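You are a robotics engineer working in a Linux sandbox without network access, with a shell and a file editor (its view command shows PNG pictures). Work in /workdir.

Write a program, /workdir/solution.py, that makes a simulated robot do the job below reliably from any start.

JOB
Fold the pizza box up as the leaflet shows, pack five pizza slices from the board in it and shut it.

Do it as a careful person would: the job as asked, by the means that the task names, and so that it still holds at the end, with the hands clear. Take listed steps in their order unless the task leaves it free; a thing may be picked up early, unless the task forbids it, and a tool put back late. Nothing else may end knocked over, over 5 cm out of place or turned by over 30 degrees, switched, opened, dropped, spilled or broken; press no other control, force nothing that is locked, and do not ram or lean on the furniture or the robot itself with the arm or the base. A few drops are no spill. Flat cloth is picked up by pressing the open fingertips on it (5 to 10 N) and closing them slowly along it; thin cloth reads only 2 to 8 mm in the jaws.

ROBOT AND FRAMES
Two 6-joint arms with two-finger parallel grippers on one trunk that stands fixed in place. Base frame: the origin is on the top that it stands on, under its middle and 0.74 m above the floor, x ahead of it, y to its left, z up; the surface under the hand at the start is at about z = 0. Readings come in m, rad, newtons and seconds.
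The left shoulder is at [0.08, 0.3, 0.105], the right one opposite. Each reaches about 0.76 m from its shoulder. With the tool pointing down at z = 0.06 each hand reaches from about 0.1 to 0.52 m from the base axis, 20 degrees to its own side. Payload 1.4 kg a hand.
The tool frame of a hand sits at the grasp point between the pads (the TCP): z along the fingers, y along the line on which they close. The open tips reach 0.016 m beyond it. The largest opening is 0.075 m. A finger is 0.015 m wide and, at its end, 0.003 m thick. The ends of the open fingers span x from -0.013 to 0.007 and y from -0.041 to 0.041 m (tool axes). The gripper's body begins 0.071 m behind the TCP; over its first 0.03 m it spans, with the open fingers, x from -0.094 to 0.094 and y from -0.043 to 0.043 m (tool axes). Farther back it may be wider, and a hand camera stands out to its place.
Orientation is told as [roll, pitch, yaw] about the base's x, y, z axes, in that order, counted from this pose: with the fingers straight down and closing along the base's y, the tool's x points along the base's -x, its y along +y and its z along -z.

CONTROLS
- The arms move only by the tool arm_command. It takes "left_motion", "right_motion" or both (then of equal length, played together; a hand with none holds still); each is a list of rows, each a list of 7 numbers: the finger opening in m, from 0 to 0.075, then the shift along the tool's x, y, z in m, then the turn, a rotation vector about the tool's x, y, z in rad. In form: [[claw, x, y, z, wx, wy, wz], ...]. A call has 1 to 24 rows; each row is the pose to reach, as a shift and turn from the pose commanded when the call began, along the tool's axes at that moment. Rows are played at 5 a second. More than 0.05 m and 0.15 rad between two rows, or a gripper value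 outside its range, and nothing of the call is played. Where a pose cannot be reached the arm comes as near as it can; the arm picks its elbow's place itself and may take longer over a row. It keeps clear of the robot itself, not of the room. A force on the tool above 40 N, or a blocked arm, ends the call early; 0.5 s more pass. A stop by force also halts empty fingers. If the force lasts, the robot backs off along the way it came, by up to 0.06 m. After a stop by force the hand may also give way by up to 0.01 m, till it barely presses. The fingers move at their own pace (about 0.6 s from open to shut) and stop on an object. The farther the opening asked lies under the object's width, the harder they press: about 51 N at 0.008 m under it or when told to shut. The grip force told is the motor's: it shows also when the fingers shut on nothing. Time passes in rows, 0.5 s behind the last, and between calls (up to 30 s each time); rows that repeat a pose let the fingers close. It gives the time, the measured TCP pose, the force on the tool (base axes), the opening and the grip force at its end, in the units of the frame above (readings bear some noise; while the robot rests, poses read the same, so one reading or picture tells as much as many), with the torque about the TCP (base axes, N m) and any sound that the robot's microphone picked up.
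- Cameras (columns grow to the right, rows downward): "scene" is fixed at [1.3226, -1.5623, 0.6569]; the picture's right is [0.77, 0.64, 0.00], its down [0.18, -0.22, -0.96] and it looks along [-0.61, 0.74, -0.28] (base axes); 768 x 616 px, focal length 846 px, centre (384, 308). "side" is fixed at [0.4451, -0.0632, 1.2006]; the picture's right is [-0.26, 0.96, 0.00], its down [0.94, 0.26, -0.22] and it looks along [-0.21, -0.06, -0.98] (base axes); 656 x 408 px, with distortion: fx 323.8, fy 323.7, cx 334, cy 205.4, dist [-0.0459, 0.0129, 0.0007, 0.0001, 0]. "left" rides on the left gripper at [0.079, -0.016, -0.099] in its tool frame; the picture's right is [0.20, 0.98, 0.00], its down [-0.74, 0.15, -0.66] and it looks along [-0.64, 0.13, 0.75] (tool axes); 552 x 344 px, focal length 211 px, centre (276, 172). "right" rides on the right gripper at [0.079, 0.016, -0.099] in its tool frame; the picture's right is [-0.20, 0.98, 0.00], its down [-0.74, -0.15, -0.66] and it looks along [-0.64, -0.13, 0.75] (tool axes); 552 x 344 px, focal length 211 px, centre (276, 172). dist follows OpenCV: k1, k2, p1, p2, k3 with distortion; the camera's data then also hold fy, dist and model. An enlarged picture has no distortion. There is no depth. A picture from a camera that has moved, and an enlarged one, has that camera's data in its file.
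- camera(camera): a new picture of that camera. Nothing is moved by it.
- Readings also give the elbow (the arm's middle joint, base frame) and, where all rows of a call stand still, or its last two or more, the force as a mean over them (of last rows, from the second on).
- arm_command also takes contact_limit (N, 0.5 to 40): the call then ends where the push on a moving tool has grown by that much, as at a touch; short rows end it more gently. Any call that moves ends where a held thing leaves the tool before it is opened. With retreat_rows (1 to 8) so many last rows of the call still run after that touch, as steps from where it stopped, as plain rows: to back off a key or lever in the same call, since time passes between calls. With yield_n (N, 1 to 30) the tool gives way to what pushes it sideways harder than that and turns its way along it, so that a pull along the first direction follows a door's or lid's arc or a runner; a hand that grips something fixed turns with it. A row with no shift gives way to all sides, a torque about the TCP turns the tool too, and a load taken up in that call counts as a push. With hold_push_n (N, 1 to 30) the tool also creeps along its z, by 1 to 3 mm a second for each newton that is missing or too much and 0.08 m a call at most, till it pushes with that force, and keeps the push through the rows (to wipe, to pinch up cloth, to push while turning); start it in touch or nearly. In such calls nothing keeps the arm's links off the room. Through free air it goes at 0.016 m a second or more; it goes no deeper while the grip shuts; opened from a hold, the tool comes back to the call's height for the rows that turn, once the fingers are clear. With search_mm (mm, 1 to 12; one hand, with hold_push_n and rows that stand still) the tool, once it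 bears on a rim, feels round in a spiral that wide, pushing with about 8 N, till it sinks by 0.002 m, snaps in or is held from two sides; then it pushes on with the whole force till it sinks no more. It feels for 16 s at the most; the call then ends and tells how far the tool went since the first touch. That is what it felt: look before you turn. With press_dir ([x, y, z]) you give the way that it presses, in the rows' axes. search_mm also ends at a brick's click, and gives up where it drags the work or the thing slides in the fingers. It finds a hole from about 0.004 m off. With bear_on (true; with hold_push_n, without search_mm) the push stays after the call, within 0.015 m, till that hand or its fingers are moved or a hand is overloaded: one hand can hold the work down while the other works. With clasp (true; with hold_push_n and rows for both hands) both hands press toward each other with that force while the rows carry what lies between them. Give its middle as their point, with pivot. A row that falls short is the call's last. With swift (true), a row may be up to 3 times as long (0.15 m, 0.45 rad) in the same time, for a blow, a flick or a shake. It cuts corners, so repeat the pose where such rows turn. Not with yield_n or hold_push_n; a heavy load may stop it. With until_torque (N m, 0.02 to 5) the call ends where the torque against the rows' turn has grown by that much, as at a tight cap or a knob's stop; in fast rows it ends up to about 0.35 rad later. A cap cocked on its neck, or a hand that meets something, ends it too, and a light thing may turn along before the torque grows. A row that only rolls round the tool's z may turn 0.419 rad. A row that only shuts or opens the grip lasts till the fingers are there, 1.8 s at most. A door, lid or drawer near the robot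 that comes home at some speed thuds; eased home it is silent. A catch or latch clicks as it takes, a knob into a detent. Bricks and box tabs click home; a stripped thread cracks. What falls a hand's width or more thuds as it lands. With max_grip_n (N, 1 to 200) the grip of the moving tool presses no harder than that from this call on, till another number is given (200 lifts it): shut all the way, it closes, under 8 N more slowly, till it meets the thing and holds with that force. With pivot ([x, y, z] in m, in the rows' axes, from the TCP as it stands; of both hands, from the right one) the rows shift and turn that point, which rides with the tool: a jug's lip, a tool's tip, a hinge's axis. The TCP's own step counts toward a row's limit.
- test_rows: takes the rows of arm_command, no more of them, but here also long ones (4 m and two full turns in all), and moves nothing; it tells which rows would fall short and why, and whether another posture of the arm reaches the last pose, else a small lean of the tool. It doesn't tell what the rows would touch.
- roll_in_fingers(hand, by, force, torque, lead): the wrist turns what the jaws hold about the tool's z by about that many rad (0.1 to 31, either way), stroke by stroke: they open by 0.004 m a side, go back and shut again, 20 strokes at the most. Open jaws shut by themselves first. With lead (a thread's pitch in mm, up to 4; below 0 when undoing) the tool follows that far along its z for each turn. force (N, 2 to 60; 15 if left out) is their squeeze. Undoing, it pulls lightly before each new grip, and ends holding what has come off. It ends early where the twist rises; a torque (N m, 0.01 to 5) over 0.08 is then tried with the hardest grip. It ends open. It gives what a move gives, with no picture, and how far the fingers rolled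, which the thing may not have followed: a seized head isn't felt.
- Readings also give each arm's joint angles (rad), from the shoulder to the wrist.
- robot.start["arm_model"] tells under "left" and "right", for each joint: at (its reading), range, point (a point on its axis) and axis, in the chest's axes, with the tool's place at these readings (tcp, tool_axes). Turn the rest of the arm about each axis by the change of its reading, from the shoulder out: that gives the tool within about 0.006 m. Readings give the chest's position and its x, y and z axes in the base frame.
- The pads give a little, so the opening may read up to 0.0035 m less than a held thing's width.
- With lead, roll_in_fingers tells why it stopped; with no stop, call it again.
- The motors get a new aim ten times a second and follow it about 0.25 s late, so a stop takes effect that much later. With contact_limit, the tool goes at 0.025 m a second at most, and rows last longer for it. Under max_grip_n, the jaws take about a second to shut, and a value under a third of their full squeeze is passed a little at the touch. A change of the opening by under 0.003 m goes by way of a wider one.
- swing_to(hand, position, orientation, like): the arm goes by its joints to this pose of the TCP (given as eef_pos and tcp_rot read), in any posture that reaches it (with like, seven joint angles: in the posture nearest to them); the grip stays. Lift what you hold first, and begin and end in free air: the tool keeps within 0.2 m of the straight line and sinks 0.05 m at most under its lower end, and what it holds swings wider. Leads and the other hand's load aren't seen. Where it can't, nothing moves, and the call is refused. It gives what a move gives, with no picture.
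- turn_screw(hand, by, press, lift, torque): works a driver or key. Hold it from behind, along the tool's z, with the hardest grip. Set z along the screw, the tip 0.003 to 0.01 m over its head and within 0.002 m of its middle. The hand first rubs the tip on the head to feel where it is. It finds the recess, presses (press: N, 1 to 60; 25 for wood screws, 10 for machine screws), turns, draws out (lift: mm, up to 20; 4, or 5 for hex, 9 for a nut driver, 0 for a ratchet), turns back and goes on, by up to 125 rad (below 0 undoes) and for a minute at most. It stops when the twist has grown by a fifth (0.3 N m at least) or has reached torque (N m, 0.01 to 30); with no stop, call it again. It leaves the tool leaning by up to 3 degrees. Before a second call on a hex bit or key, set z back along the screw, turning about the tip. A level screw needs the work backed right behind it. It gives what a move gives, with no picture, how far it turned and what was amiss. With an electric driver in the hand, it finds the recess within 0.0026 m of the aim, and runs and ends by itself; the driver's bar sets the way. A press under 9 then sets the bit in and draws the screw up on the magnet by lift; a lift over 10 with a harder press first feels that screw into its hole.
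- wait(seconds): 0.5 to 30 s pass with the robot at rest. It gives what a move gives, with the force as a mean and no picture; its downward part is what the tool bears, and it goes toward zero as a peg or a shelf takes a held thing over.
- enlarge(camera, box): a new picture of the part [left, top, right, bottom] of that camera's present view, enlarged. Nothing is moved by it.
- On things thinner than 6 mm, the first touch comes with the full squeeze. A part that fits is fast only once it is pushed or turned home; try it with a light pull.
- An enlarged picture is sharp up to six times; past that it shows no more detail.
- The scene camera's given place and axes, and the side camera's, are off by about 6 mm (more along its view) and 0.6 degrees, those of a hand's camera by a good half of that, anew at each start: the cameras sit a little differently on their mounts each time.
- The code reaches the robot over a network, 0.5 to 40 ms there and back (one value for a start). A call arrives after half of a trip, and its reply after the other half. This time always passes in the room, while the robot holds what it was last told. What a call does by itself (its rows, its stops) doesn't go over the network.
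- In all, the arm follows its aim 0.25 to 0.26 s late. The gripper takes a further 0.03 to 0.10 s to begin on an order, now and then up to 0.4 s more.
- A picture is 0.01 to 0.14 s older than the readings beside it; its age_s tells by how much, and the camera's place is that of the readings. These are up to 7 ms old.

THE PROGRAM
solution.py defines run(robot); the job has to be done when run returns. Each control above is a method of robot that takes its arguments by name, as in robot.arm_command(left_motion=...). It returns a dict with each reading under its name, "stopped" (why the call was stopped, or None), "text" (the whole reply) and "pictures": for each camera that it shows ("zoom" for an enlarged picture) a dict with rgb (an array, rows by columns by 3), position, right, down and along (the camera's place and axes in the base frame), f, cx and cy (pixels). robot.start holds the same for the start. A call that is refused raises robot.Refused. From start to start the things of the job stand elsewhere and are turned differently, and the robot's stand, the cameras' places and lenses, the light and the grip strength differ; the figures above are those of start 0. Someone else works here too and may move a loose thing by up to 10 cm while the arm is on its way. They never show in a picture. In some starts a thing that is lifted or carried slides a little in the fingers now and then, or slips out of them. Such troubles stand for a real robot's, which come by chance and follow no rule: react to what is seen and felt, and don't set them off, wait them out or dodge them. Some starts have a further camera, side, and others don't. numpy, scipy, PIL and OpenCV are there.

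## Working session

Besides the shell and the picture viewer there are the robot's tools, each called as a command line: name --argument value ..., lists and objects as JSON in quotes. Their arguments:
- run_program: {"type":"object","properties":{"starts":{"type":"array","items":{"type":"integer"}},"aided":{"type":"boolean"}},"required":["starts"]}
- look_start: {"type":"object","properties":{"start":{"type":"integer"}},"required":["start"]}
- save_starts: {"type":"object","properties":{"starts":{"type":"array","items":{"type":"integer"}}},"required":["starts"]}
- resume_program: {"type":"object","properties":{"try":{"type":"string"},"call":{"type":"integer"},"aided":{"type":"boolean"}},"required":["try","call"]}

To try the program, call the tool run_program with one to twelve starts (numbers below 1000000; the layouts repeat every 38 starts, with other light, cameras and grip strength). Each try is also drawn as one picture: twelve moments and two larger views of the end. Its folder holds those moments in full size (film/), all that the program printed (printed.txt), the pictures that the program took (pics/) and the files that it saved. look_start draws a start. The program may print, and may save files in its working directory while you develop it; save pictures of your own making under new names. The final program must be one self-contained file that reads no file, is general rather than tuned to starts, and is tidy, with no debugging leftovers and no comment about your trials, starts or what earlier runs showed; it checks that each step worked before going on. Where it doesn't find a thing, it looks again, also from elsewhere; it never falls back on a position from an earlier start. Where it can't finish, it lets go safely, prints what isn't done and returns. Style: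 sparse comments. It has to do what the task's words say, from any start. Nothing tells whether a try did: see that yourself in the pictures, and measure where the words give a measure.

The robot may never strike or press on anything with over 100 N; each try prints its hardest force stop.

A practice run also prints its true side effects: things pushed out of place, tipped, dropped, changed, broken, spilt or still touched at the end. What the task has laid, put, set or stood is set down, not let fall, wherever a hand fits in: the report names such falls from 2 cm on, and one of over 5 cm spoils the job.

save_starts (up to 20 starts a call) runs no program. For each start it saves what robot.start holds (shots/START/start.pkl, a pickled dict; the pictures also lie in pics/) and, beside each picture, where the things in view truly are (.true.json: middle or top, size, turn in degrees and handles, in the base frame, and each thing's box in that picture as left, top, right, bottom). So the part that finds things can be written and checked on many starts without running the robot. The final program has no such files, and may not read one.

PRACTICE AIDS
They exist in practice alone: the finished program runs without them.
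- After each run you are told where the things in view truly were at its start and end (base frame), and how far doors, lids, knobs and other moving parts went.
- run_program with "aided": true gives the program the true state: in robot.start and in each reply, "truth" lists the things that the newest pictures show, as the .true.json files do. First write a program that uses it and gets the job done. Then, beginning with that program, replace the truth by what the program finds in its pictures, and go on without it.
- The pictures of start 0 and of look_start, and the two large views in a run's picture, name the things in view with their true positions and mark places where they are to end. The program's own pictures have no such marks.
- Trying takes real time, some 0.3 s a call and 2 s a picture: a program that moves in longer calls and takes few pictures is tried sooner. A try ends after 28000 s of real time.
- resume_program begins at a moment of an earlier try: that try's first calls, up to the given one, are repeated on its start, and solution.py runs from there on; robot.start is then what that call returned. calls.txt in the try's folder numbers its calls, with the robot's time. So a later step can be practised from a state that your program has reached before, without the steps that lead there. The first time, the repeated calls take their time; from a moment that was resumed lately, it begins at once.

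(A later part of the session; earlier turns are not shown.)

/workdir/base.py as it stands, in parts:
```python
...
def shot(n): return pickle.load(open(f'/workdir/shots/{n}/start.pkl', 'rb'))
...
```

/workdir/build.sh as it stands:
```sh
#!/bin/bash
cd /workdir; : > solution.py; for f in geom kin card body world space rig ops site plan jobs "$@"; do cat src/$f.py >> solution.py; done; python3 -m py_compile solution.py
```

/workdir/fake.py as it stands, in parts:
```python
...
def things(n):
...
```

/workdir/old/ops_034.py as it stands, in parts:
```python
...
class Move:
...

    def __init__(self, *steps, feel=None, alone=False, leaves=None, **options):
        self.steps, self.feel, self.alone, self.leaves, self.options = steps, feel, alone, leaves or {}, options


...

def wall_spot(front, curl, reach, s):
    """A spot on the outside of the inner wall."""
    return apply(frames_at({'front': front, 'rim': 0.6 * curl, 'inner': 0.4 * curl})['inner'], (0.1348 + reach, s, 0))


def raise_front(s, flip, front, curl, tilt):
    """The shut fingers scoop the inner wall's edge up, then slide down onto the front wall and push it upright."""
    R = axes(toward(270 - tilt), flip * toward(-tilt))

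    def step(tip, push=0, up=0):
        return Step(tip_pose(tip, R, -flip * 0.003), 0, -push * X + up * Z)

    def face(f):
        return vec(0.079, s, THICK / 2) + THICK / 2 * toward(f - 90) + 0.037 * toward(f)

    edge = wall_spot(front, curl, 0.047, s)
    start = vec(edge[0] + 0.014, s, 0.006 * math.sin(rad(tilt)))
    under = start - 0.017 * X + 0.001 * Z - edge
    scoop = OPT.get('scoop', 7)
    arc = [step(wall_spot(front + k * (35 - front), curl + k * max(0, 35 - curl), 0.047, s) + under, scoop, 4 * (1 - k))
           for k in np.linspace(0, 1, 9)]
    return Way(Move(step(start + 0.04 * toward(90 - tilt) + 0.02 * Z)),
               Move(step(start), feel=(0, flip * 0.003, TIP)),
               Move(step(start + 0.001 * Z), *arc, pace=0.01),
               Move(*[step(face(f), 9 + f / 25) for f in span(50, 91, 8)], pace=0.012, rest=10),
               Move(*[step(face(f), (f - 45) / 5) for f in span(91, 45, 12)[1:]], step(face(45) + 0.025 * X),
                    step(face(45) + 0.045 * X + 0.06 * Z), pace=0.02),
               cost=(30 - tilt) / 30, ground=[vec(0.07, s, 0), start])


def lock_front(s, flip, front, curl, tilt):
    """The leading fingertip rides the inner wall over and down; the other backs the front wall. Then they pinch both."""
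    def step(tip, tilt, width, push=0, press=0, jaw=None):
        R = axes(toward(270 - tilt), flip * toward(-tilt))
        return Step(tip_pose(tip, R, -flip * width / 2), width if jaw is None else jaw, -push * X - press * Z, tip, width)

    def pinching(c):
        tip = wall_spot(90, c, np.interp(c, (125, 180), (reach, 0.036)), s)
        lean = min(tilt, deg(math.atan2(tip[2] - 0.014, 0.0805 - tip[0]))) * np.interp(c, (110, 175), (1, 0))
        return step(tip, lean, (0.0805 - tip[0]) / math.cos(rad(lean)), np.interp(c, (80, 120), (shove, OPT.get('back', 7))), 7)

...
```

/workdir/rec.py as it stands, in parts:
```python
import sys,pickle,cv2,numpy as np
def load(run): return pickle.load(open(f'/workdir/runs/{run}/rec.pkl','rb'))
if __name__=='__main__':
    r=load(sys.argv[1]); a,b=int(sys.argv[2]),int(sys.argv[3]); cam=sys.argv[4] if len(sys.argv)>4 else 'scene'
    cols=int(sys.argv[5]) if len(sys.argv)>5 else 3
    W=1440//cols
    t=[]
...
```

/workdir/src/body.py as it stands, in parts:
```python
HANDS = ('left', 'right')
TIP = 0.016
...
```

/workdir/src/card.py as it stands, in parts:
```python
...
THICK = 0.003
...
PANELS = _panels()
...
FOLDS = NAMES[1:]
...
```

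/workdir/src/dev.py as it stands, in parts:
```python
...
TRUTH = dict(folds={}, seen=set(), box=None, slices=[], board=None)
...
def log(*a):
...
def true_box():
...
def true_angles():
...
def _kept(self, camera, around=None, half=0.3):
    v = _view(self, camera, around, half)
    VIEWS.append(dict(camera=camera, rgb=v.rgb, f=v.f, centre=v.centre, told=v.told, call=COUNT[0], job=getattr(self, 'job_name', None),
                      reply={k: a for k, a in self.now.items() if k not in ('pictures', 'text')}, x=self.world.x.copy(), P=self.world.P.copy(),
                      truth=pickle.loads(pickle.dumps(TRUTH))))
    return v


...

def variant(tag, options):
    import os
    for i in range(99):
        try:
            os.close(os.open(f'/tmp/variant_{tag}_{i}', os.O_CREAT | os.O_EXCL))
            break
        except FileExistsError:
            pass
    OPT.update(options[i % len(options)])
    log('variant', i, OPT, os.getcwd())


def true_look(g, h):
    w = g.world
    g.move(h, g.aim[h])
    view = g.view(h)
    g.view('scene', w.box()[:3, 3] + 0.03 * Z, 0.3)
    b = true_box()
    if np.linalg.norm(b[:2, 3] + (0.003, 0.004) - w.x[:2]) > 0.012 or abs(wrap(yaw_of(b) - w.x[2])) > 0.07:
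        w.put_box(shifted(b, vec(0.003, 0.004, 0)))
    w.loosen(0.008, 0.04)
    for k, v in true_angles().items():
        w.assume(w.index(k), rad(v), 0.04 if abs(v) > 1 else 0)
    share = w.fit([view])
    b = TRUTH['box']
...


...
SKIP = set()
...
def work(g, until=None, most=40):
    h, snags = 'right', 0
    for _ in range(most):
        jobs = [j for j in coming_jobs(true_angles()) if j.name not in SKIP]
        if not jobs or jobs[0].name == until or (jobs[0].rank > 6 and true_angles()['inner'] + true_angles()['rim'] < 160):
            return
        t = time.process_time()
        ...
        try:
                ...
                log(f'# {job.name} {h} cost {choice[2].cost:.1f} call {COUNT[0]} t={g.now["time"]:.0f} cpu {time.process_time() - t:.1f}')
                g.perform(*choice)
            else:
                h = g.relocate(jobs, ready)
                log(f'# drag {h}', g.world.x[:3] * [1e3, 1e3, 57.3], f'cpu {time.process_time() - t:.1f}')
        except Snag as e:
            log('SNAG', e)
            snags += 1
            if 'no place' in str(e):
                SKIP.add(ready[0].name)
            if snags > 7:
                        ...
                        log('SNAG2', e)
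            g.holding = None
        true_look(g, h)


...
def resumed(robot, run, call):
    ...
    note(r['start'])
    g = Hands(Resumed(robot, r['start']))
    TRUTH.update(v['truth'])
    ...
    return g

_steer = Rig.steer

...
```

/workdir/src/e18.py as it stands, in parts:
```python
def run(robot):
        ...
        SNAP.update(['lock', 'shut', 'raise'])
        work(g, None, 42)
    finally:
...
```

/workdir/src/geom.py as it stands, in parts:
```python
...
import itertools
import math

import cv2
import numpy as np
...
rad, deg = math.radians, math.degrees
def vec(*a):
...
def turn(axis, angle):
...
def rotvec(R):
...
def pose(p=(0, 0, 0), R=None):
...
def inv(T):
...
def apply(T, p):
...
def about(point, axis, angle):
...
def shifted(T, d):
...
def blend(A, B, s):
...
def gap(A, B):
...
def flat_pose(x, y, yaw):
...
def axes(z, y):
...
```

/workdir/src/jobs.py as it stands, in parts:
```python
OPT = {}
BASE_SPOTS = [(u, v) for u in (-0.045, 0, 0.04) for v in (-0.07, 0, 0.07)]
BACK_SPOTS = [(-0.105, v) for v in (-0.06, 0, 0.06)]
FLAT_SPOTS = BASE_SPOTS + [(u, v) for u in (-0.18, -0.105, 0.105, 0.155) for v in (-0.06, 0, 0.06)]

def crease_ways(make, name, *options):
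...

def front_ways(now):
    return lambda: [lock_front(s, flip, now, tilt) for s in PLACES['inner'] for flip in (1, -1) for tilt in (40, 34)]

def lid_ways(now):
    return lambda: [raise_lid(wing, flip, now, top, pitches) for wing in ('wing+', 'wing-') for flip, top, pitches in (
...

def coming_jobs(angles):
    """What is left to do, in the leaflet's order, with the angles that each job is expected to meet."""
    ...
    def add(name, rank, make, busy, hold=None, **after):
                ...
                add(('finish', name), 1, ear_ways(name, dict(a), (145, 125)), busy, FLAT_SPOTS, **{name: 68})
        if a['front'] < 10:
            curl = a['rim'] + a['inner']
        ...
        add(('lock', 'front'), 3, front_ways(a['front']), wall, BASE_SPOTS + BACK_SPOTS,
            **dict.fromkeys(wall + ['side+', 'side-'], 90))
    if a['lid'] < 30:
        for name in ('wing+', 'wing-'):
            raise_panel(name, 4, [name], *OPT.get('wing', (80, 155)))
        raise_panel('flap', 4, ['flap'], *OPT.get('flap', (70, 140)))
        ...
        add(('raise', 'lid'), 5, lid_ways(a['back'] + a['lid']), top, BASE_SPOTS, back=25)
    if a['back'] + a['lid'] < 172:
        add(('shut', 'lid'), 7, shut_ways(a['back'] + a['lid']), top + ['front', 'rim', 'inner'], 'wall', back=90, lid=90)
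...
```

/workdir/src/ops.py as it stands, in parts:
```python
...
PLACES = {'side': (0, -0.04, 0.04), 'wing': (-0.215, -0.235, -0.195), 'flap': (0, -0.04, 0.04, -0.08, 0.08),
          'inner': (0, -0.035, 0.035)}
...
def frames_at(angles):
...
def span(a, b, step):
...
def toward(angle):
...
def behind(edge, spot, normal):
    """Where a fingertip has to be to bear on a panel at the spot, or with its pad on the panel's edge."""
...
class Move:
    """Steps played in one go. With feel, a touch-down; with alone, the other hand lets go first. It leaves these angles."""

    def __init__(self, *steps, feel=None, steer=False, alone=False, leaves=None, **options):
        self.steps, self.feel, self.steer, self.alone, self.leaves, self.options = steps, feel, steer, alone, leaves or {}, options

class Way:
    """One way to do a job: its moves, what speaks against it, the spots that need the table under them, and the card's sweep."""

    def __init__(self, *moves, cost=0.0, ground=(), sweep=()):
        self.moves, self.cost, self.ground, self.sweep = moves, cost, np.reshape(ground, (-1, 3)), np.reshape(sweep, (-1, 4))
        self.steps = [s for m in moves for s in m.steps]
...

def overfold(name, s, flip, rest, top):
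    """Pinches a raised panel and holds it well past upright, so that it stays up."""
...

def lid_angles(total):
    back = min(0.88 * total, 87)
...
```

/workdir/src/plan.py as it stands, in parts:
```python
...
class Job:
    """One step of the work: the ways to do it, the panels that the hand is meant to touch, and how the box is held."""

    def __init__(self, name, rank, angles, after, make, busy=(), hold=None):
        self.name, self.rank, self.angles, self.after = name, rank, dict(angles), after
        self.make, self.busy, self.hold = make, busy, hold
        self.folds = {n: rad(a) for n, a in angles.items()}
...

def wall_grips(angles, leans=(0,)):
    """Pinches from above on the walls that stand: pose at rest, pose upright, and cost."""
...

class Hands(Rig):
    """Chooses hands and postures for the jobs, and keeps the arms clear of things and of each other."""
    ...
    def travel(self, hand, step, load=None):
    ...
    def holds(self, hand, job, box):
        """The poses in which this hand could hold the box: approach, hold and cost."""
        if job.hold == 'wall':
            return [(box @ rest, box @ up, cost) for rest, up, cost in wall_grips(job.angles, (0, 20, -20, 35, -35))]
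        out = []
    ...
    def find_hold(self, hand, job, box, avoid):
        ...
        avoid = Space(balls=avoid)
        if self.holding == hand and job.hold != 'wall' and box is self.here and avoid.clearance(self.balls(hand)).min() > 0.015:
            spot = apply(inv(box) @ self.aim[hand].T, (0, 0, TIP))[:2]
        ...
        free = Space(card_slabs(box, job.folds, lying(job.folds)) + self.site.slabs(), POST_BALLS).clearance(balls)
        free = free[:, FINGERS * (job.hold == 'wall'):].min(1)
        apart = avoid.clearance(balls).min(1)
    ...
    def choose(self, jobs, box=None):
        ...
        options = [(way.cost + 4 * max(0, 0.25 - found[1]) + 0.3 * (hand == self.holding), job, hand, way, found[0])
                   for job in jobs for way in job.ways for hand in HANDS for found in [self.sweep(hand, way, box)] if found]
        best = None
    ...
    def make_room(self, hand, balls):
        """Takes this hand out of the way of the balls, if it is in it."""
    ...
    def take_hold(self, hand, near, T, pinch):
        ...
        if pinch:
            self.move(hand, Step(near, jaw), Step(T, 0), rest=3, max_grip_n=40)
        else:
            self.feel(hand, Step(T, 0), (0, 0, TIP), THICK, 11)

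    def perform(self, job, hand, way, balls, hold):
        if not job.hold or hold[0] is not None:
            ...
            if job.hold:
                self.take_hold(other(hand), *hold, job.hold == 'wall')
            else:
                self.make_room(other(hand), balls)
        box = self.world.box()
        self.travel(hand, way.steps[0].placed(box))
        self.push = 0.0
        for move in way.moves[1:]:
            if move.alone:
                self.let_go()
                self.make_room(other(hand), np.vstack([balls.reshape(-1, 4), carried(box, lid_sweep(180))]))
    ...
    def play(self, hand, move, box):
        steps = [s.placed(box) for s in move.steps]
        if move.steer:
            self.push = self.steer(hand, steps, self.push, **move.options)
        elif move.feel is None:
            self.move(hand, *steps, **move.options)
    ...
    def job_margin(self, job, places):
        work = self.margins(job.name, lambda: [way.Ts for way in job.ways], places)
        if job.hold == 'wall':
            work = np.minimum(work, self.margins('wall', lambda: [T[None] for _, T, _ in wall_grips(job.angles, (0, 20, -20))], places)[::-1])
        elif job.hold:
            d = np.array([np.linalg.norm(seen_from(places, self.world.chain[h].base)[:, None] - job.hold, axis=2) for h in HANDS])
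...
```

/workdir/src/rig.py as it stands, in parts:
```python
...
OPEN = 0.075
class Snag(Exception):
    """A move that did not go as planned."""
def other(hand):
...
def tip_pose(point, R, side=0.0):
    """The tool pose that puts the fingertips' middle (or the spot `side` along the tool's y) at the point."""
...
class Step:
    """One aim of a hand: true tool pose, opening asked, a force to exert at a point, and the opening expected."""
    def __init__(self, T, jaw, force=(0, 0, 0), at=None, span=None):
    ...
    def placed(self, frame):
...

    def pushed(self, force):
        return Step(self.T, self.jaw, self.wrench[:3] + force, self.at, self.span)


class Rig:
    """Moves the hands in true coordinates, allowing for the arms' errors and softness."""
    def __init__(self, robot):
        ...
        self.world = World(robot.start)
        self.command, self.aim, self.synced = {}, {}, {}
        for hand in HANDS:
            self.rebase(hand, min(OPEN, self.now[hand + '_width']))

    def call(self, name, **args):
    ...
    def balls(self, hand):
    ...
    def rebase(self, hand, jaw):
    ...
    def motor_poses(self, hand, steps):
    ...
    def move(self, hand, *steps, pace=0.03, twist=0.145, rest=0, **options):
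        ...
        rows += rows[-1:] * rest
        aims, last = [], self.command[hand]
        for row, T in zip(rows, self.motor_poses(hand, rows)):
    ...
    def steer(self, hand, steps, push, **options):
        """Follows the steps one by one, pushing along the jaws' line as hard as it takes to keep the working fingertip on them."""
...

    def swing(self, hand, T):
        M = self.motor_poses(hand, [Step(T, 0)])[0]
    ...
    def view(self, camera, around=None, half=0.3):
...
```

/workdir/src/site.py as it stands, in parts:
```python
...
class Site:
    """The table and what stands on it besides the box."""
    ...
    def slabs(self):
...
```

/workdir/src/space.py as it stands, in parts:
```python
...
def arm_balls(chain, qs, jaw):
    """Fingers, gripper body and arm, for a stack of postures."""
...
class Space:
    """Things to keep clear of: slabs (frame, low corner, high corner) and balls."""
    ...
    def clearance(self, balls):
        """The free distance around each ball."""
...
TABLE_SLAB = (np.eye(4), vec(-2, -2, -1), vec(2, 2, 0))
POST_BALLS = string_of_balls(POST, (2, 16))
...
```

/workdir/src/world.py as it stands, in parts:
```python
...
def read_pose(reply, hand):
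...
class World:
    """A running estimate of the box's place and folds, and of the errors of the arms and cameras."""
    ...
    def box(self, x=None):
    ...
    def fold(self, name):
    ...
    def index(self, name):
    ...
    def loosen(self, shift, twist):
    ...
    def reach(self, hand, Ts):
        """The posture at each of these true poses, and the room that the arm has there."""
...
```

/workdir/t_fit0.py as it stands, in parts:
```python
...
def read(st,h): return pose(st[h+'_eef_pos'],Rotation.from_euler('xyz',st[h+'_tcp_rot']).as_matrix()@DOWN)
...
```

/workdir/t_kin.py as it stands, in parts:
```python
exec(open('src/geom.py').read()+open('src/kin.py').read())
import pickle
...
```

```bash
cd /workdir; cp src/ops.py old/ops_036.py; cp src/rig.py old/rig_036.py; python3 - <<'E'
s=open('src/ops.py').read()
a=s.index('def overfold'); b=s.index('def lid_angles')
s=s[:a]+'''def wall_spot(front, curl, reach, s):
    """A spot on the outside of the inner wall."""
    bend = min(0.85 * curl, 45 + curl / 4)
    return apply(frames_at({'front': front, 'rim': bend, 'inner': curl - bend})['inner'], (0.1348 + reach, s, 0))


def raise_front(s, flip, front, curl, tilt):
    """The shut fingers scoop the inner wall's edge up, then slide down onto the front wall and crease it."""
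    R = axes(toward(270 - tilt), flip * toward(-tilt))

    def step(tip, push=0, up=0):
        return Step(tip_pose(tip, R, -flip * 0.003), 0, -push * X + up * Z)

    def face(f):
        return apply(frames_at({'front': f})['front'], (0.116, s, 0))

    edge, top = wall_spot(front, curl, 0.047, s), OPT.get('top', 74)
    start = vec(edge[0] + 0.014, s, 0.006 * math.sin(rad(tilt)))
    under = start - 0.017 * X + 0.001 * Z - edge
    arc = [step(wall_spot(front + k * (35 - front), curl + k * max(0, 35 - curl), 0.047, s) + under, 7, 4 * (1 - k))
           for k in np.linspace(0, 1, 9)]
    return Way(Move(step(start + 0.04 * toward(90 - tilt) + 0.02 * Z)),
               Move(step(start), feel=(0, flip * 0.003, TIP)),
               Move(step(start + 0.001 * Z), *arc, pace=0.01),
               Move(*[step(face(f), 7) for f in span(50, top, 8)], pace=0.012, rest=8),
               Move(*[step(face(f), (f - 35) / 6) for f in span(top, 35, 12)[1:]], step(face(35) + 0.035 * X),
                    step(face(35) + 0.055 * X + 0.065 * Z), pace=0.02),
               cost=(30 - tilt) / 30, ground=[vec(0.07, s, 0), start])


def lock_front(s, flip, front, curl, tilt):
    """The leading fingertip pushes the front wall against the held side and rides the inner wall over and down.
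    Then the jaws pinch both walls till the tabs click."""
    def step(tip, tilt, width, push=0, press=0, jaw=None):
        R = axes(toward(270 - tilt), flip * toward(-tilt))
        return Step(tip_pose(tip, R, -flip * width / 2), width if jaw is None else jaw, -push * X - press * Z, tip, width)

    def spot(f, c):
        root, tip = wall_spot(f, c, 0, s), wall_spot(f, c, np.interp(c, (125, 180), (OPT.get('reach', 0.03), 0.036)), s)
        return root + (tip - root) * (min(1, (0.077 - root[2]) / (tip[2] - root[2])) if tip[2] > 0.077 else 1)

    def pushing(f, off=0.0):
        lean = np.interp(f, (60, 88), (tilt, 0))
        tip = behind(wall_spot(f, curl, 0.048, s), spot(f, curl), toward(193 - lean)) + (0.003 + off) * X
        return step(tip, lean, wide, 0 if off else np.interp(f, (front, 90), (1, shove)))

    def folding(c):
        tip = spot(90, c) + np.interp(c, (60, 90), (0.002, 0)) * X
        width = min(wide, np.interp(c, (100, 130), (0.095, 0.0805)) - tip[0])
        return step(tip, 0, width, np.interp(c, (60, 120), (shove, OPT.get('back', 4))), np.interp(c, (curl, 60, 120, 170), (2, 10, 10, 3)))

    wide, shove = 0.056, OPT.get('shove', 6)
    curl = min(curl, 55)
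    start, home = pushing(min(front, 60), 0.022), wall_spot(90, 180, 0.036, s)
    sweep = [(*wall_spot(90, c, 0.05, v), 0.006) for c in range(0, 180, 15) for v in (-0.12, -0.1, 0.1, 0.12)]
    return Way(Move(Step(shifted(start.T, 0.04 * Z), wide)),
               Move(start, rest=1),
               Move(*map(pushing, span(min(front, 60), 90, 6)), pace=0.008, rest=2, max_grip_n=200),
               Move(*map(folding, span(curl + 5, 75, 6)), pace=0.005, rest=1),
               Move(*map(folding, span(75, 100, 4)[1:]), pace=0.005, rest=2),
               Move(*map(folding, span(100, 135, 6)[1:]), rest=1),
               Move(*map(folding, span(135, 168, 7)[1:]), rest=1),
               Move(step(home, 0, 0.01, 4, 3, 0), step(home, 0, 0.01, 4, 8, 0), rest=5),
               Move(step(home, 0, 0.01, jaw=0), *[step(home - 0.012 * X + z * Z, 0, 0.034) for z in (0, 0, 0, 0.055)]),
               cost=(20 - tilt) / 30 + abs(s) * 5, ground=[vec(0.07, s, 0)], sweep=sweep)


# Where each slice is lowered across the box, and where it then shoves its neighbours to make room for the last one.
BERTHS = [(0.075,), (0.018, 0.0455), (-0.075,), (-0.018, 0.0035, -0.0455), (0.002,)]
PITCHES = (0, 15, -15, 28, -28)


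def slice_grip(pitch, flip):
    return tip_pose(vec(0, 0, 0.009), axes(-Z, flip * X) @ turn(Y, rad(pitch)))


def lay_slice(berth, pitch, flip, hands):
    def at(v, lift, jaw=0.0, width=0.042):
        return Step(pose((-0.003, v, THICK + lift), turn(Z, math.pi / 2)) @ slice_grip(pitch, flip), jaw, span=max(jaw, width))

    path, last = BERTHS[berth], berth == len(BERTHS) - 1
    loose = 0.047 if last else 0.051
    return Way(Move(at(path[0], 0.07)),
               Move(at(path[0], 0.028), rest=1),
               Move(*[at(path[0] + d, 0.013) for d in (0, 0.008, 0.008, -0.008, -0.008, 0) * last],
                    *[at(v, 0.002) for v in path for _ in range(2)], at(path[-1], 0), pace=0.008, rest=1),
               Move(*[at(path[-1], 0, loose)] * 3, at(path[-1], 0.03, loose), at(path[-1], 0.07, loose), pace=0.015),
               cost=abs(pitch) / 40, ground=[vec(0, path[0], 0)], hands=hands, pitch=pitch)


'''+s[b:]
s=s.replace("feel=None, steer=False, alone=False","feel=None, alone=False").replace("self.steps, self.feel, self.steer, self.alone, self.leaves, self.options = steps, feel, steer, alone,","self.steps, self.feel, self.alone, self.leaves, self.options = steps, feel, alone,")
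s=s.replace('''cost=0.0, ground=(), sweep=()):
''','''cost=0.0, ground=(), sweep=(), hands=HANDS, pitch=None):
        self.hands, self.pitch = hands, pitch
''')
open('src/ops.py','w').write(s)

s=open('src/geom.py').read()
s=s.replace("import math\n","import math\nimport re\n",1)
open('src/geom.py','w').write(s)

s=open('src/rig.py').read()
a=s.index("        aims, last = [], self.command[hand]"); b=s.index("    def swing(")
s=s[:a]+'''        todo = list(zip(self.motor_poses(hand, rows), rows))
        while todo:
            part, last = [], self.command[hand]
            while todo and len(part) < 24:
                T, row = todo[0]
                d, angle = gap(last, T)
                n = math.ceil(max(d / 0.049, angle / 0.149))
                last = blend(last, T, 1 / n) if n > 1 else todo.pop(0)[0]
                part.append((last, row))
            shifts = [inv(self.command[hand]) @ T for T, _ in part]
            motion = [[float(np.clip(row.jaw, 0, OPEN)), *D[:3, 3].tolist(), *rotvec(D[:3, :3]).tolist()]
                      for D, (_, row) in zip(shifts, part)]
            reply = self.call('arm_command', **{hand + '_motion': motion}, **options)
            self.command[hand], self.aim[hand] = part[-1]
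            slip = re.search(r'row (\\d+).*held thing left', reply['stopped'] or '')
            if slip and self.carrying != hand:
                todo = part[int(slip[1]):] + todo
                self.command = {h: read_pose(self.now, h) for h in HANDS}
            elif reply['stopped'] or any('out of reach' in key for key in reply):
                for h in HANDS if reply['stopped'] else [hand]:
                    self.rebase(h, self.aim[h].jaw)
                raise Snag(reply['stopped'] or 'out of reach')

'''+s[b:]
s=s.replace('''
    def pushed(self, force):
        return Step(self.T, self.jaw, self.wrench[:3] + force, self.at, self.span)
''','')
s=s.replace("        self.command, self.aim, self.synced = {}, {}, {}\n","        self.command, self.aim, self.synced = {}, {}, {}\n        self.carrying = None\n")
open('src/rig.py','w').write(s)

s=open('src/plan.py').read()
s=s.replace('''        if move.steer:
            self.push = self.steer(hand, steps, self.push, **move.options)
        elif move.feel is None:''','''        if move.feel is None:''').replace("        self.push = 0.0\n","")
s=s.replace('''    def __init__(self, name, rank, angles, after, make, busy=(), hold=None):
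        self.name, self.rank, self.angles, self.after = name, rank, dict(angles), after
        self.make, self.busy, self.hold = make, busy, hold''','''    def __init__(self, name, rank, angles, after, make, busy=(), hold=None, picks=None):
        self.name, self.rank, self.angles, self.after = name, rank, dict(angles), after
        self.make, self.busy, self.hold, self.picks = make, busy, hold, picks
        self.pinched = hold in ('wall', 'side')''')
a=s.index("def wall_grips"); b=s.index("class Hands")
s=s[:a]+'''def wall_grips(angles, leans=(0,), sides_only=False):
    """Pinches from above on the walls that stand: pose at rest, pose upright, and cost."""
    out, places = [], (-0.02, -0.04, 0) if sides_only else PLACES['side']
    for name, places in (('side+', places), ('side-', places), ('front', () if sides_only else (0, -0.07, 0.07))):
        if angles[name] > (85 if name == 'front' else 40):
            along = PANELS[name]['axis']
            across = np.cross(Z, along)
            upright, height = (88, 0.018) if sides_only else (90, 0.027)
            for s, flip, lean in itertools.product(places, (1, -1), leans):
                foot = PANELS[name]['point'] + s * np.abs(along) - 0.003 * across * (name == 'front')
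                R = turn(along, rad(upright - 90)) @ turn(across, rad(lean)) @ axes(-Z, flip * across)
                tips = [foot + turn(along, rad(a)) @ across * height for a in (angles[name], upright)]
                out.append((*[tip_pose(tip, R) for tip in tips], abs(lean) / 40 + abs(s)))
    return out


'''+s[b:]
s=s.replace('''        if job.hold == 'wall':
            return [(box @ rest, box @ up, cost) for rest, up, cost in wall_grips(job.angles, (0, 20, -20, 35, -35))]''','''        if job.pinched:
            return [(box @ rest, box @ up, cost) for rest, up, cost in wall_grips(job.angles, (0, 20, -20, 35, -35), job.hold == 'side')]''')
s=s.replace("job.hold != 'wall' and box is self.here","not job.pinched and not self.aim[hand].span and self.aim[hand].wrench.any() and box is self.here")
s=s.replace("FINGERS * (job.hold == 'wall')","FINGERS * job.pinched").replace("*hold, job.hold == 'wall')","*hold, job.pinched)")
s=s.replace("for way in job.ways for hand in HANDS for found","for way in job.ways for hand in way.hands for found")
s=s.replace('''rest=3, max_grip_n=40)
        else:''','''rest=3, max_grip_n=40)
            if self.width(hand) < 0.0008:
                raise Snag('no wall in the fingers')
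        else:''')
s=s.replace('''        box = self.world.box()
        self.travel(hand, way.steps[0].placed(box))
        for move in way.moves[1:]:
''','''        box = self.world.box()
        self.travel(hand, way.steps[0].placed(box), self.fetch(hand, *job.picks[hand, way.pitch][1:], way.pitch) if job.picks else None)
        for move in way.moves[1:]:
            if move is way.moves[-1]:
                self.carrying = None
''')
s=s.replace('''    def perform(self''','''    def picks(self, piece):
        """For each hand and pitch of the tool, the best way to pick this slice: cost, slice and tool pose."""
        others = Space([TABLE_SLAB] + [slab for slab in self.site.slabs() if slab[0] is not piece], POST_BALLS)
        middle, out = vec(0, 0, 0.012), {}
        options = [(abs(tilt) / 10 + abs(yaw) / 15, pitch, piece @ about(middle, Y, rad(tilt)) @ about(middle, Z, rad(yaw)) @ slice_grip(pitch, flip))
                   for tilt in (0, 12, -12) for yaw in (0, 12, -12, 20, -20) for pitch in PITCHES for flip in (1, -1)]
        Ts = np.array([T for _, _, T in options])
        for hand in HANDS:
            q, room = self.world.reach(hand, Ts)
            room = np.minimum(room, self.world.reach(hand, pose(0.05 * Z) @ Ts)[1] + 0.03)
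            for i in np.nonzero(room > 0.06)[0]:
                cost, pitch, T = options[i]
                cost += 4 * max(0, 0.25 - room[i])
                if cost < out.get((hand, pitch), [9])[0] and others.clearance(arm_balls(self.world.chain[hand], q[i], 0.064)).min() > 0.002:
                    out[hand, pitch] = (cost, piece, T)
        best = min([cost for cost, _, _ in out.values()], default=0)
        return {key: pick for key, pick in out.items() if pick[0] < best + 1.5}

    def fetch(self, hand, piece, T, pitch):
        """Picks the slice up. Gives its shape in the tool's frame, as balls."""
        above = shifted(T, 0.05 * Z)
        self.make_room(other(hand), arm_balls(self.world.chain[hand], self.world.reach(hand, [above, T])[0], OPEN))
        self.travel(hand, Step(above, 0.066))
        self.move(hand, Step(shifted(T, 0.02 * Z), 0.066), Step(T, 0.066), pace=0.012, rest=1)
        self.move(hand, Step(T, 0), rest=5, max_grip_n=OPT.get('bite', 16))
        if not 0.034 < self.width(hand) < 0.049:
            raise Snag('no slice in the fingers')
        self.carrying = hand
        self.site.slices = [other_piece for other_piece in self.site.slices if other_piece is not piece]
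        self.move(hand, Step(above, 0, span=0.042), pace=0.015)
        centres = apply(inv(slice_grip(pitch, 1)), [(x, y, 0.01) for x in (-0.011, 0.011) for y in np.linspace(-0.043, 0.043, 5)])
        return np.insert(centres, 3, 0.012, 1)

    def perform(self''')
s=s.replace('''        work = self.margins(job.name, lambda: [way.Ts for way in job.ways], places)
        if job.hold == 'wall':
            work = np.minimum(work, self.margins('wall', lambda: [T[None] for _, T, _ in wall_grips(job.angles, (0, 20, -20))], places)[::-1])
''','''        work = np.full((2, len(places)), -1.0)
        for pitch, hands in {way.pitch: way.hands for way in job.ways}.items():
            rows = [HANDS.index(hand) for hand in hands]
            margins = self.margins((job.name, pitch), lambda: [way.Ts for way in job.ways if way.pitch == pitch], places)
            work[rows] = np.maximum(work, margins)[rows]
        if job.pinched:
            grips = lambda: [T[None] for _, T, _ in wall_grips(job.angles, (0, 20, -20), job.hold == 'side')]
            work = np.minimum(work, self.margins(job.hold, grips, places)[::-1])
''')
open('src/plan.py','w').write(s)

s=open('src/jobs.py').read()
a=s.index("def front_ways"); b=s.index("def lid_ways")
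s=s[:a]+'''def front_ways(make, tilts, *args):
    return lambda: [make(s, flip, *args, tilt) for s in PLACES['inner'] for flip in (1, -1) for tilt in tilts]


def slice_ways(berth, picks):
    return lambda: [lay_slice(berth, pitch, flip, hands) for pitch in PITCHES for flip in (1, -1)
                    for hands in [[hand for hand in HANDS if (hand, pitch) in picks]] if hands]


'''+s[b:]
a=s.index("        if a['front'] < 10:"); b=s.index("            **dict.fromkeys(wall")
s=s[:a]+'''        if a['front'] < 25:
            if a['front'] < 5 and a['rim'] + a['inner'] < OPT.get('curl', 17):
                add(('pry', 'inner'), 2, crease_ways(lever, 'inner', (a['rim'] + a['inner'],)), wall[:3], rim=22)
            add(('raise', 'front'), 3, front_ways(raise_front, (30, 20), a['front'], a['rim'] + a['inner']), wall, BASE_SPOTS, front=35, rim=25)
        add(('lock', 'front'), 3, front_ways(lock_front, (20, 8), a['front'], a['rim'] + a['inner']), wall, 'side',
'''+s[b:]
s=s.replace("def coming_jobs(angles):","def coming_jobs(angles, picks=()):")
s=s.replace('''    if a['back'] + a['lid'] < 172:''','''    for berth, pick in enumerate(picks, len(BERTHS) - len(picks)):
        jobs.append(Job((f'pack{berth}', 'slice'), 6, a, {}, slice_ways(berth, pick), picks=pick))
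    if a['back'] + a['lid'] < 172:''')
s=s.replace("BACK_SPOTS = [(-0.105, v) for v in (-0.06, 0, 0.06)]\n","")
s=s.replace("OPT.get('wing', (80, 155))","OPT.get('wing', (76, 155))")
open('src/jobs.py','w').write(s)

s=open('src/dev.py').read()
s=s[:s.index("_steer = Rig.steer")]
s=s.replace("rgb=v.rgb, f=v.f","jpg=cv2.imencode('.jpg', v.rgb, [cv2.IMWRITE_JPEG_QUALITY, 96, cv2.IMWRITE_JPEG_SAMPLING_FACTOR, cv2.IMWRITE_JPEG_SAMPLING_FACTOR_444])[1], f=v.f")
s=s.replace("jobs = [j for j in coming_jobs(true_angles()) if j.name not in SKIP]","jobs = [j for j in coming_jobs(true_angles(), [] if OPT.get('empty') else [g.picks(p) for p in g.site.slices]) if j.name not in SKIP]")
s=s.replace("(jobs[0].rank > 6 and","(jobs[0].rank > 3 and")
s=s.replace("            g.holding = None\n","            g.holding = g.carrying = None\n")
s=s.replace('''                g.perform(*choice)
''','''                g.perform(*choice)
                if job.name == ('raise', 'lid'):
                    TRUTH['folds'].update(back=deg(g.world.fold('back')), lid=0)
                if job.picks:
                    g.view('side', g.world.box()[:3, 3], 0.25)
                    B = true_box()
                    log('   slices', [(*(apply(inv(B), t['centre']) * 1e3).round().tolist(), round(t['yaw'] - TRUTH['box']['yaw']) % 180) for t in TRUTH['slices']
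                                      if np.linalg.norm(apply(inv(B), t['centre'])) < 0.16])
''')
s=s.replace('''    w.loosen(0.008, 0.04)
    for k, v in true_angles''','''    for i, p in enumerate(g.site.slices):
        for t in TRUTH['slices']:
            if 0.003 < np.linalg.norm(t['centre'][:2] - p[:2, 3]) < 0.05:
                g.site.slices[i] = pose(vec(*t['centre']) - 0.01 * Z, turn(Z, rad(t['yaw'])))
    w.loosen(0.008, 0.04)
    for k, v in true_angles''')
s=s.replace("    g.view('scene', w.box()[:3, 3] + 0.03 * Z, 0.3)\n","    g.view('scene', w.box()[:3, 3] + 0.03 * Z, 0.3)\n    if OPT.get('rich'):\n        g.view(other(h))\n")
open('src/dev.py','w').write(s)
s=open('rec.py').read()
s=s.replace("def load(run): return pickle.load(open(f'/workdir/runs/{run}/rec.pkl','rb'))","""def load(run):
    r=pickle.load(open(f'/workdir/runs/{run}/rec.pkl','rb'))
    for v in r['views']:
        if 'jpg' in v: v['rgb']=cv2.imdecode(v['jpg'],1)
    return r""")
open('rec.py','w').write(s)
s=open('src/e18.py').read()
a=s.index("    variant("); b=s.index("    g = Hands")
s=s[:a]+'''    variant('e21', [dict(), dict(empty=1, shove=4, back=3, flap=(55, 115)), dict(shove=8, back=6, flap=(80, 160), wing=(82, 160)),
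                    dict(empty=1, curl=27, top=80), dict(reach=0.025, side=(70, 150), flap=(55, 115))])
    OPT.update(rich=1)
'''+s[b:]
s=s.replace("work(g, None, 42)","work(g, None, 52)")
open('src/e18.py','w').write(s)
E
cat > t_lock.py <<'E'
exec(open('base.py').read())
for w in (lock_front(0,1,35,22,20),):
    for m in w.moves: print('  ',[(*np.round(s.at*1e3).astype(int)[::2].tolist(),round(s.span*1e3),round(deg(math.acos(-s.T[2,2]*0.99999)))) for s in m.steps])
for n in range(20):
    st=shot(n); T,sl=things(n)
    g=object.__new__(Hands); g.world=World(st); b=T.get('board',T['pizza slice'])
    g.site=Site(flat_pose(0.11,-0.2,0),vec(0.39,0.65),flat_pose(*b['centre'][:2],rad(b['yaw'])),[pose(vec(*t['centre'])-0.01*Z,turn(Z,rad(t['yaw']))) for t in sl])
    t=time.time(); P=[g.picks(p) for p in g.site.slices]
    print(n,[(''.join(sorted({k[0][0] for k in p})),len(p),round(min([v[0] for v in p.values()],default=9),1)) for p in P],round(time.time()-t,2))
a=dict.fromkeys(FOLDS,0.0)
for j in coming_jobs(a,P): print(j.name[0],len(j.ways),end='; ')
E
python3 t_lock.py | sed 's/np.float64//g'; ./build.sh dbg dev e18; cat fake.py | head -50
```

```text
   [(200, 89, 56, 20)]
   [(174, 58, 56, 20)]
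   [(152, 58, 56, 20), (144, 64, 56, 20), (136, 70, 56, 20), (128, 74, 56, 20), (119, 77, 56, 20), (110, 77, 56, 18), (102, 77, 56, 14), (95, 77, 56, 10), (88, 77, 56, 6), (81, 77, 56, 3), (73, 77, 56, 0)]
   [(70, 77, 25, 0), (67, 77, 28, 0), (63, 77, 32, 0), (59, 77, 36, 0), (55, 77, 40, 0), (53, 74, 42, 0), (51, 72, 44, 0), (49, 69, 46, 0), (47, 66, 48, 0), (45, 63, 50, 0)]
   [(45, 61, 50, 0), (44, 59, 51, 0), (43, 57, 52, 0), (43, 55, 52, 0), (43, 53, 52, 0), (43, 51, 52, 0), (43, 49, 52, 0)]
   [(43, 46, 49, 0), (44, 43, 45, 0), (45, 40, 41, 0), (47, 37, 37, 0), (48, 34, 33, 0), (49, 31, 31, 0)]
   [(51, 28, 29, 0), (54, 25, 27, 0), (57, 22, 24, 0), (60, 19, 20, 0), (64, 17, 17, 0)]
   [(71, 15, 10, 0), (71, 15, 10, 0)]
   [(71, 15, 10, 0), (59, 15, 34, 0), (59, 15, 34, 0), (59, 15, 34, 0), (59, 70, 34, 0)]
0 [('lr', 6, 0.0), ('lr', 7, 0.0), ('l', 3, 0.0), ('lr', 10, 0.0), ('lr', 10, 0.0)] 0.24
1 [('l', 4, 0.0), ('lr', 4, 0.0), ('l', 4, 0.0), ('lr', 10, 0.0), ('l', 3, 0.0)] 0.19
2 [('l', 5, (0.1)), ('l', 5, 0.0), ('lr', 7, 0.0), ('l', 5, 0.0), ('lr', 7, 0.0)] 0.15
3 [('l', 3, 0.0), ('l', 1, (1.1)), ('l', 1, 0.0), ('l', 2, 0.0), ('l', 3, 0.0)] 0.13
4 [('lr', 6, 0.0), ('lr', 7, 0.0), ('lr', 7, 0.0), ('lr', 7, 0.0), ('lr', 9, 0.0)] 0.15
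5 [('l', 5, 0.0), ('l', 4, 0.0), ('l', 3, (0.5)), ('l', 5, 0.0), ('l', 5, 0.0)] 0.18
6 [('l', 1, 0.0), ('l', 2, 0.0), ('l', 5, 0.0), ('l', 4, 0.0), ('l', 2, 0.0)] 0.15
7 [('l', 5, 0.0), ('l', 5, 0.0), ('l', 4, 0.0), ('l', 3, (0.2)), ('lr', 6, 0.0)] 0.25
8 [('lr', 6, 0.0), ('lr', 10, 0.0), ('lr', 7, 0.0), ('lr', 5, 0.0), ('lr', 10, 0.0)] 0.19
9 [('lr', 7, 0.0), ('lr', 6, 0.0), ('lr', 8, 0.0), ('lr', 8, 0.0), ('lr', 6, 0.0)] 0.16
10 [('l', 4, 0.0), ('l', 3, (1.6)), ('l', 3, (1.1)), ('', 0, 9), ('l', 5, 0.0)] 0.14
11 [('l', 5, 0.0), ('l', 5, 0.0), ('l', 5, 0.0), ('l', 5, 0.0), ('l', 5, 0.0)] 0.14
12 [('lr', 8, 0.0), ('lr', 6, 0.0), ('l', 5, 0.0), ('lr', 8, 0.0), ('lr', 5, 0.0)] 0.16
13 [('lr', 4, 0.0), ('lr', 10, 0.0), ('lr', 9, 0.0), ('l', 3, 0.0), ('lr', 4, 0.0)] 0.15
14 [('l', 5, 0.0), ('l', 4, 0.0), ('l', 4, 0.0), ('l', 5, 0.0), ('l', 5, 0.0)] 0.13
15 [('lr', 8, 0.0), ('lr', 9, 0.0), ('lr', 6, 0.0), ('lr', 6, 0.0), ('l', 5, 0.0)] 0.16
16 [('l', 4, (0.3)), ('l', 5, 0.0), ('l', 2, (0.0)), ('l', 4, 0.0), ('l', 5, 0.0)] 0.14
17 [('lr', 9, 0.0), ('lr', 5, 0.0), ('l', 3, 0.0), ('lr', 5, 0.0), ('lr', 10, 0.0)] 0.18
18 [('l', 3, 0.0), ('l', 1, 2.5), ('l', 1, (0.1)), ('l', 1, 0.0), ('l', 2, 0.0)] 0.11
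19 [('l', 5, (0.1)), ('l', 5, 0.0), ('lr', 7, 0.0), ('lr', 7, 0.0), ('l', 5, 0.0)] 0.15
pry 6; press 18; pry 6; press 18; turn 16; finish 8; turn 16; finish 8; turn 16; finish 8; turn 16; finish 8; pry 4; raise 12; lock 12; pry 6; press 18; pry 6; press 18; pry 6; press 20; raise 14; pack0 7; pack1 6; pack2 7; pack3 6; pack4 8; shut 36; """Kinematic stand-in for the robot, to test the planning."""
import pickle, sys, json, glob, time
for f in 'geom kin card body world space rig ops site plan jobs dev'.split():
    exec(open(f'/workdir/src/{f}.py').read())
LOG = sys.stdout
TABLES = {}
def things(n):
    T = {}; sl = {}
    for f in glob.glob(f'/workdir/shots/{n}/pics/*.true.json'):
        for t in json.load(open(f))['things']:
            T[t['name']] = t
            if t['name'] == 'pizza slice': sl[tuple(t['centre'])] = t
    return T, list(sl.values())
class Fake:
    class Refused(Exception): pass
    def __init__(self, n):
        self.start = pickle.load(open(f'/workdir/shots/{n}/start.pkl', 'rb'))
        self.chain = {h: Chain(self.start, h) for h in HANDS}
        self.T = {h: read_pose(self.start, h) for h in HANDS}
        self.w = {h: 0.075 for h in HANDS}
        self.t = 0
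    def reply(self):
        r = dict(stopped=None, text='', time=self.t)
        for h in HANDS:
            r[h + '_eef_pos'] = self.T[h][:3, 3]; r[h + '_tcp_rot'] = Rotation.from_matrix(self.T[h][:3, :3] @ DOWN).as_euler('xyz')
            r[h + '_joint angles'] = np.insert(self.chain[h].joints([self.T[h]])[0][0], 2, 0)
            r[h + '_width'] = self.w[h]; r[h + '_force'] = np.zeros(3); r[h + '_gripper_force'] = 0
        return r
    def arm_command(self, **a):
        for h in HANDS:
            if h + '_motion' in a:
                row = a[h + '_motion'][-1]
                self.T[h] = self.T[h] @ pose(row[1:4], turn(row[4:], 1.0)); self.w[h] = row[0]
                self.t += 0.5 + 0.2 * len(a[h + '_motion'])
        return self.reply()
    def swing_to(self, hand, position, orientation, like):
        self.T[hand] = pose(position, Rotation.from_euler('xyz', orientation).as_matrix() @ DOWN)
        return self.reply()
def feel(self, hand, step, spot, height, stay=0):
    self.move(hand, step); return 0.0
Rig.feel = feel
Hands.play = _play
def go(n, table=None):
    T, sl = things(n)
    g = Hands(Fake(n)); w = g.world
    TRUTH.update(box=T['pizza box'], board=T['board'], slices=sl)
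    g.site = true_site()
    if table: g.site.table, g.site.half = table
    w.put_box(true_box())
    a = dict.fromkeys(FOLDS, 0.0)
```

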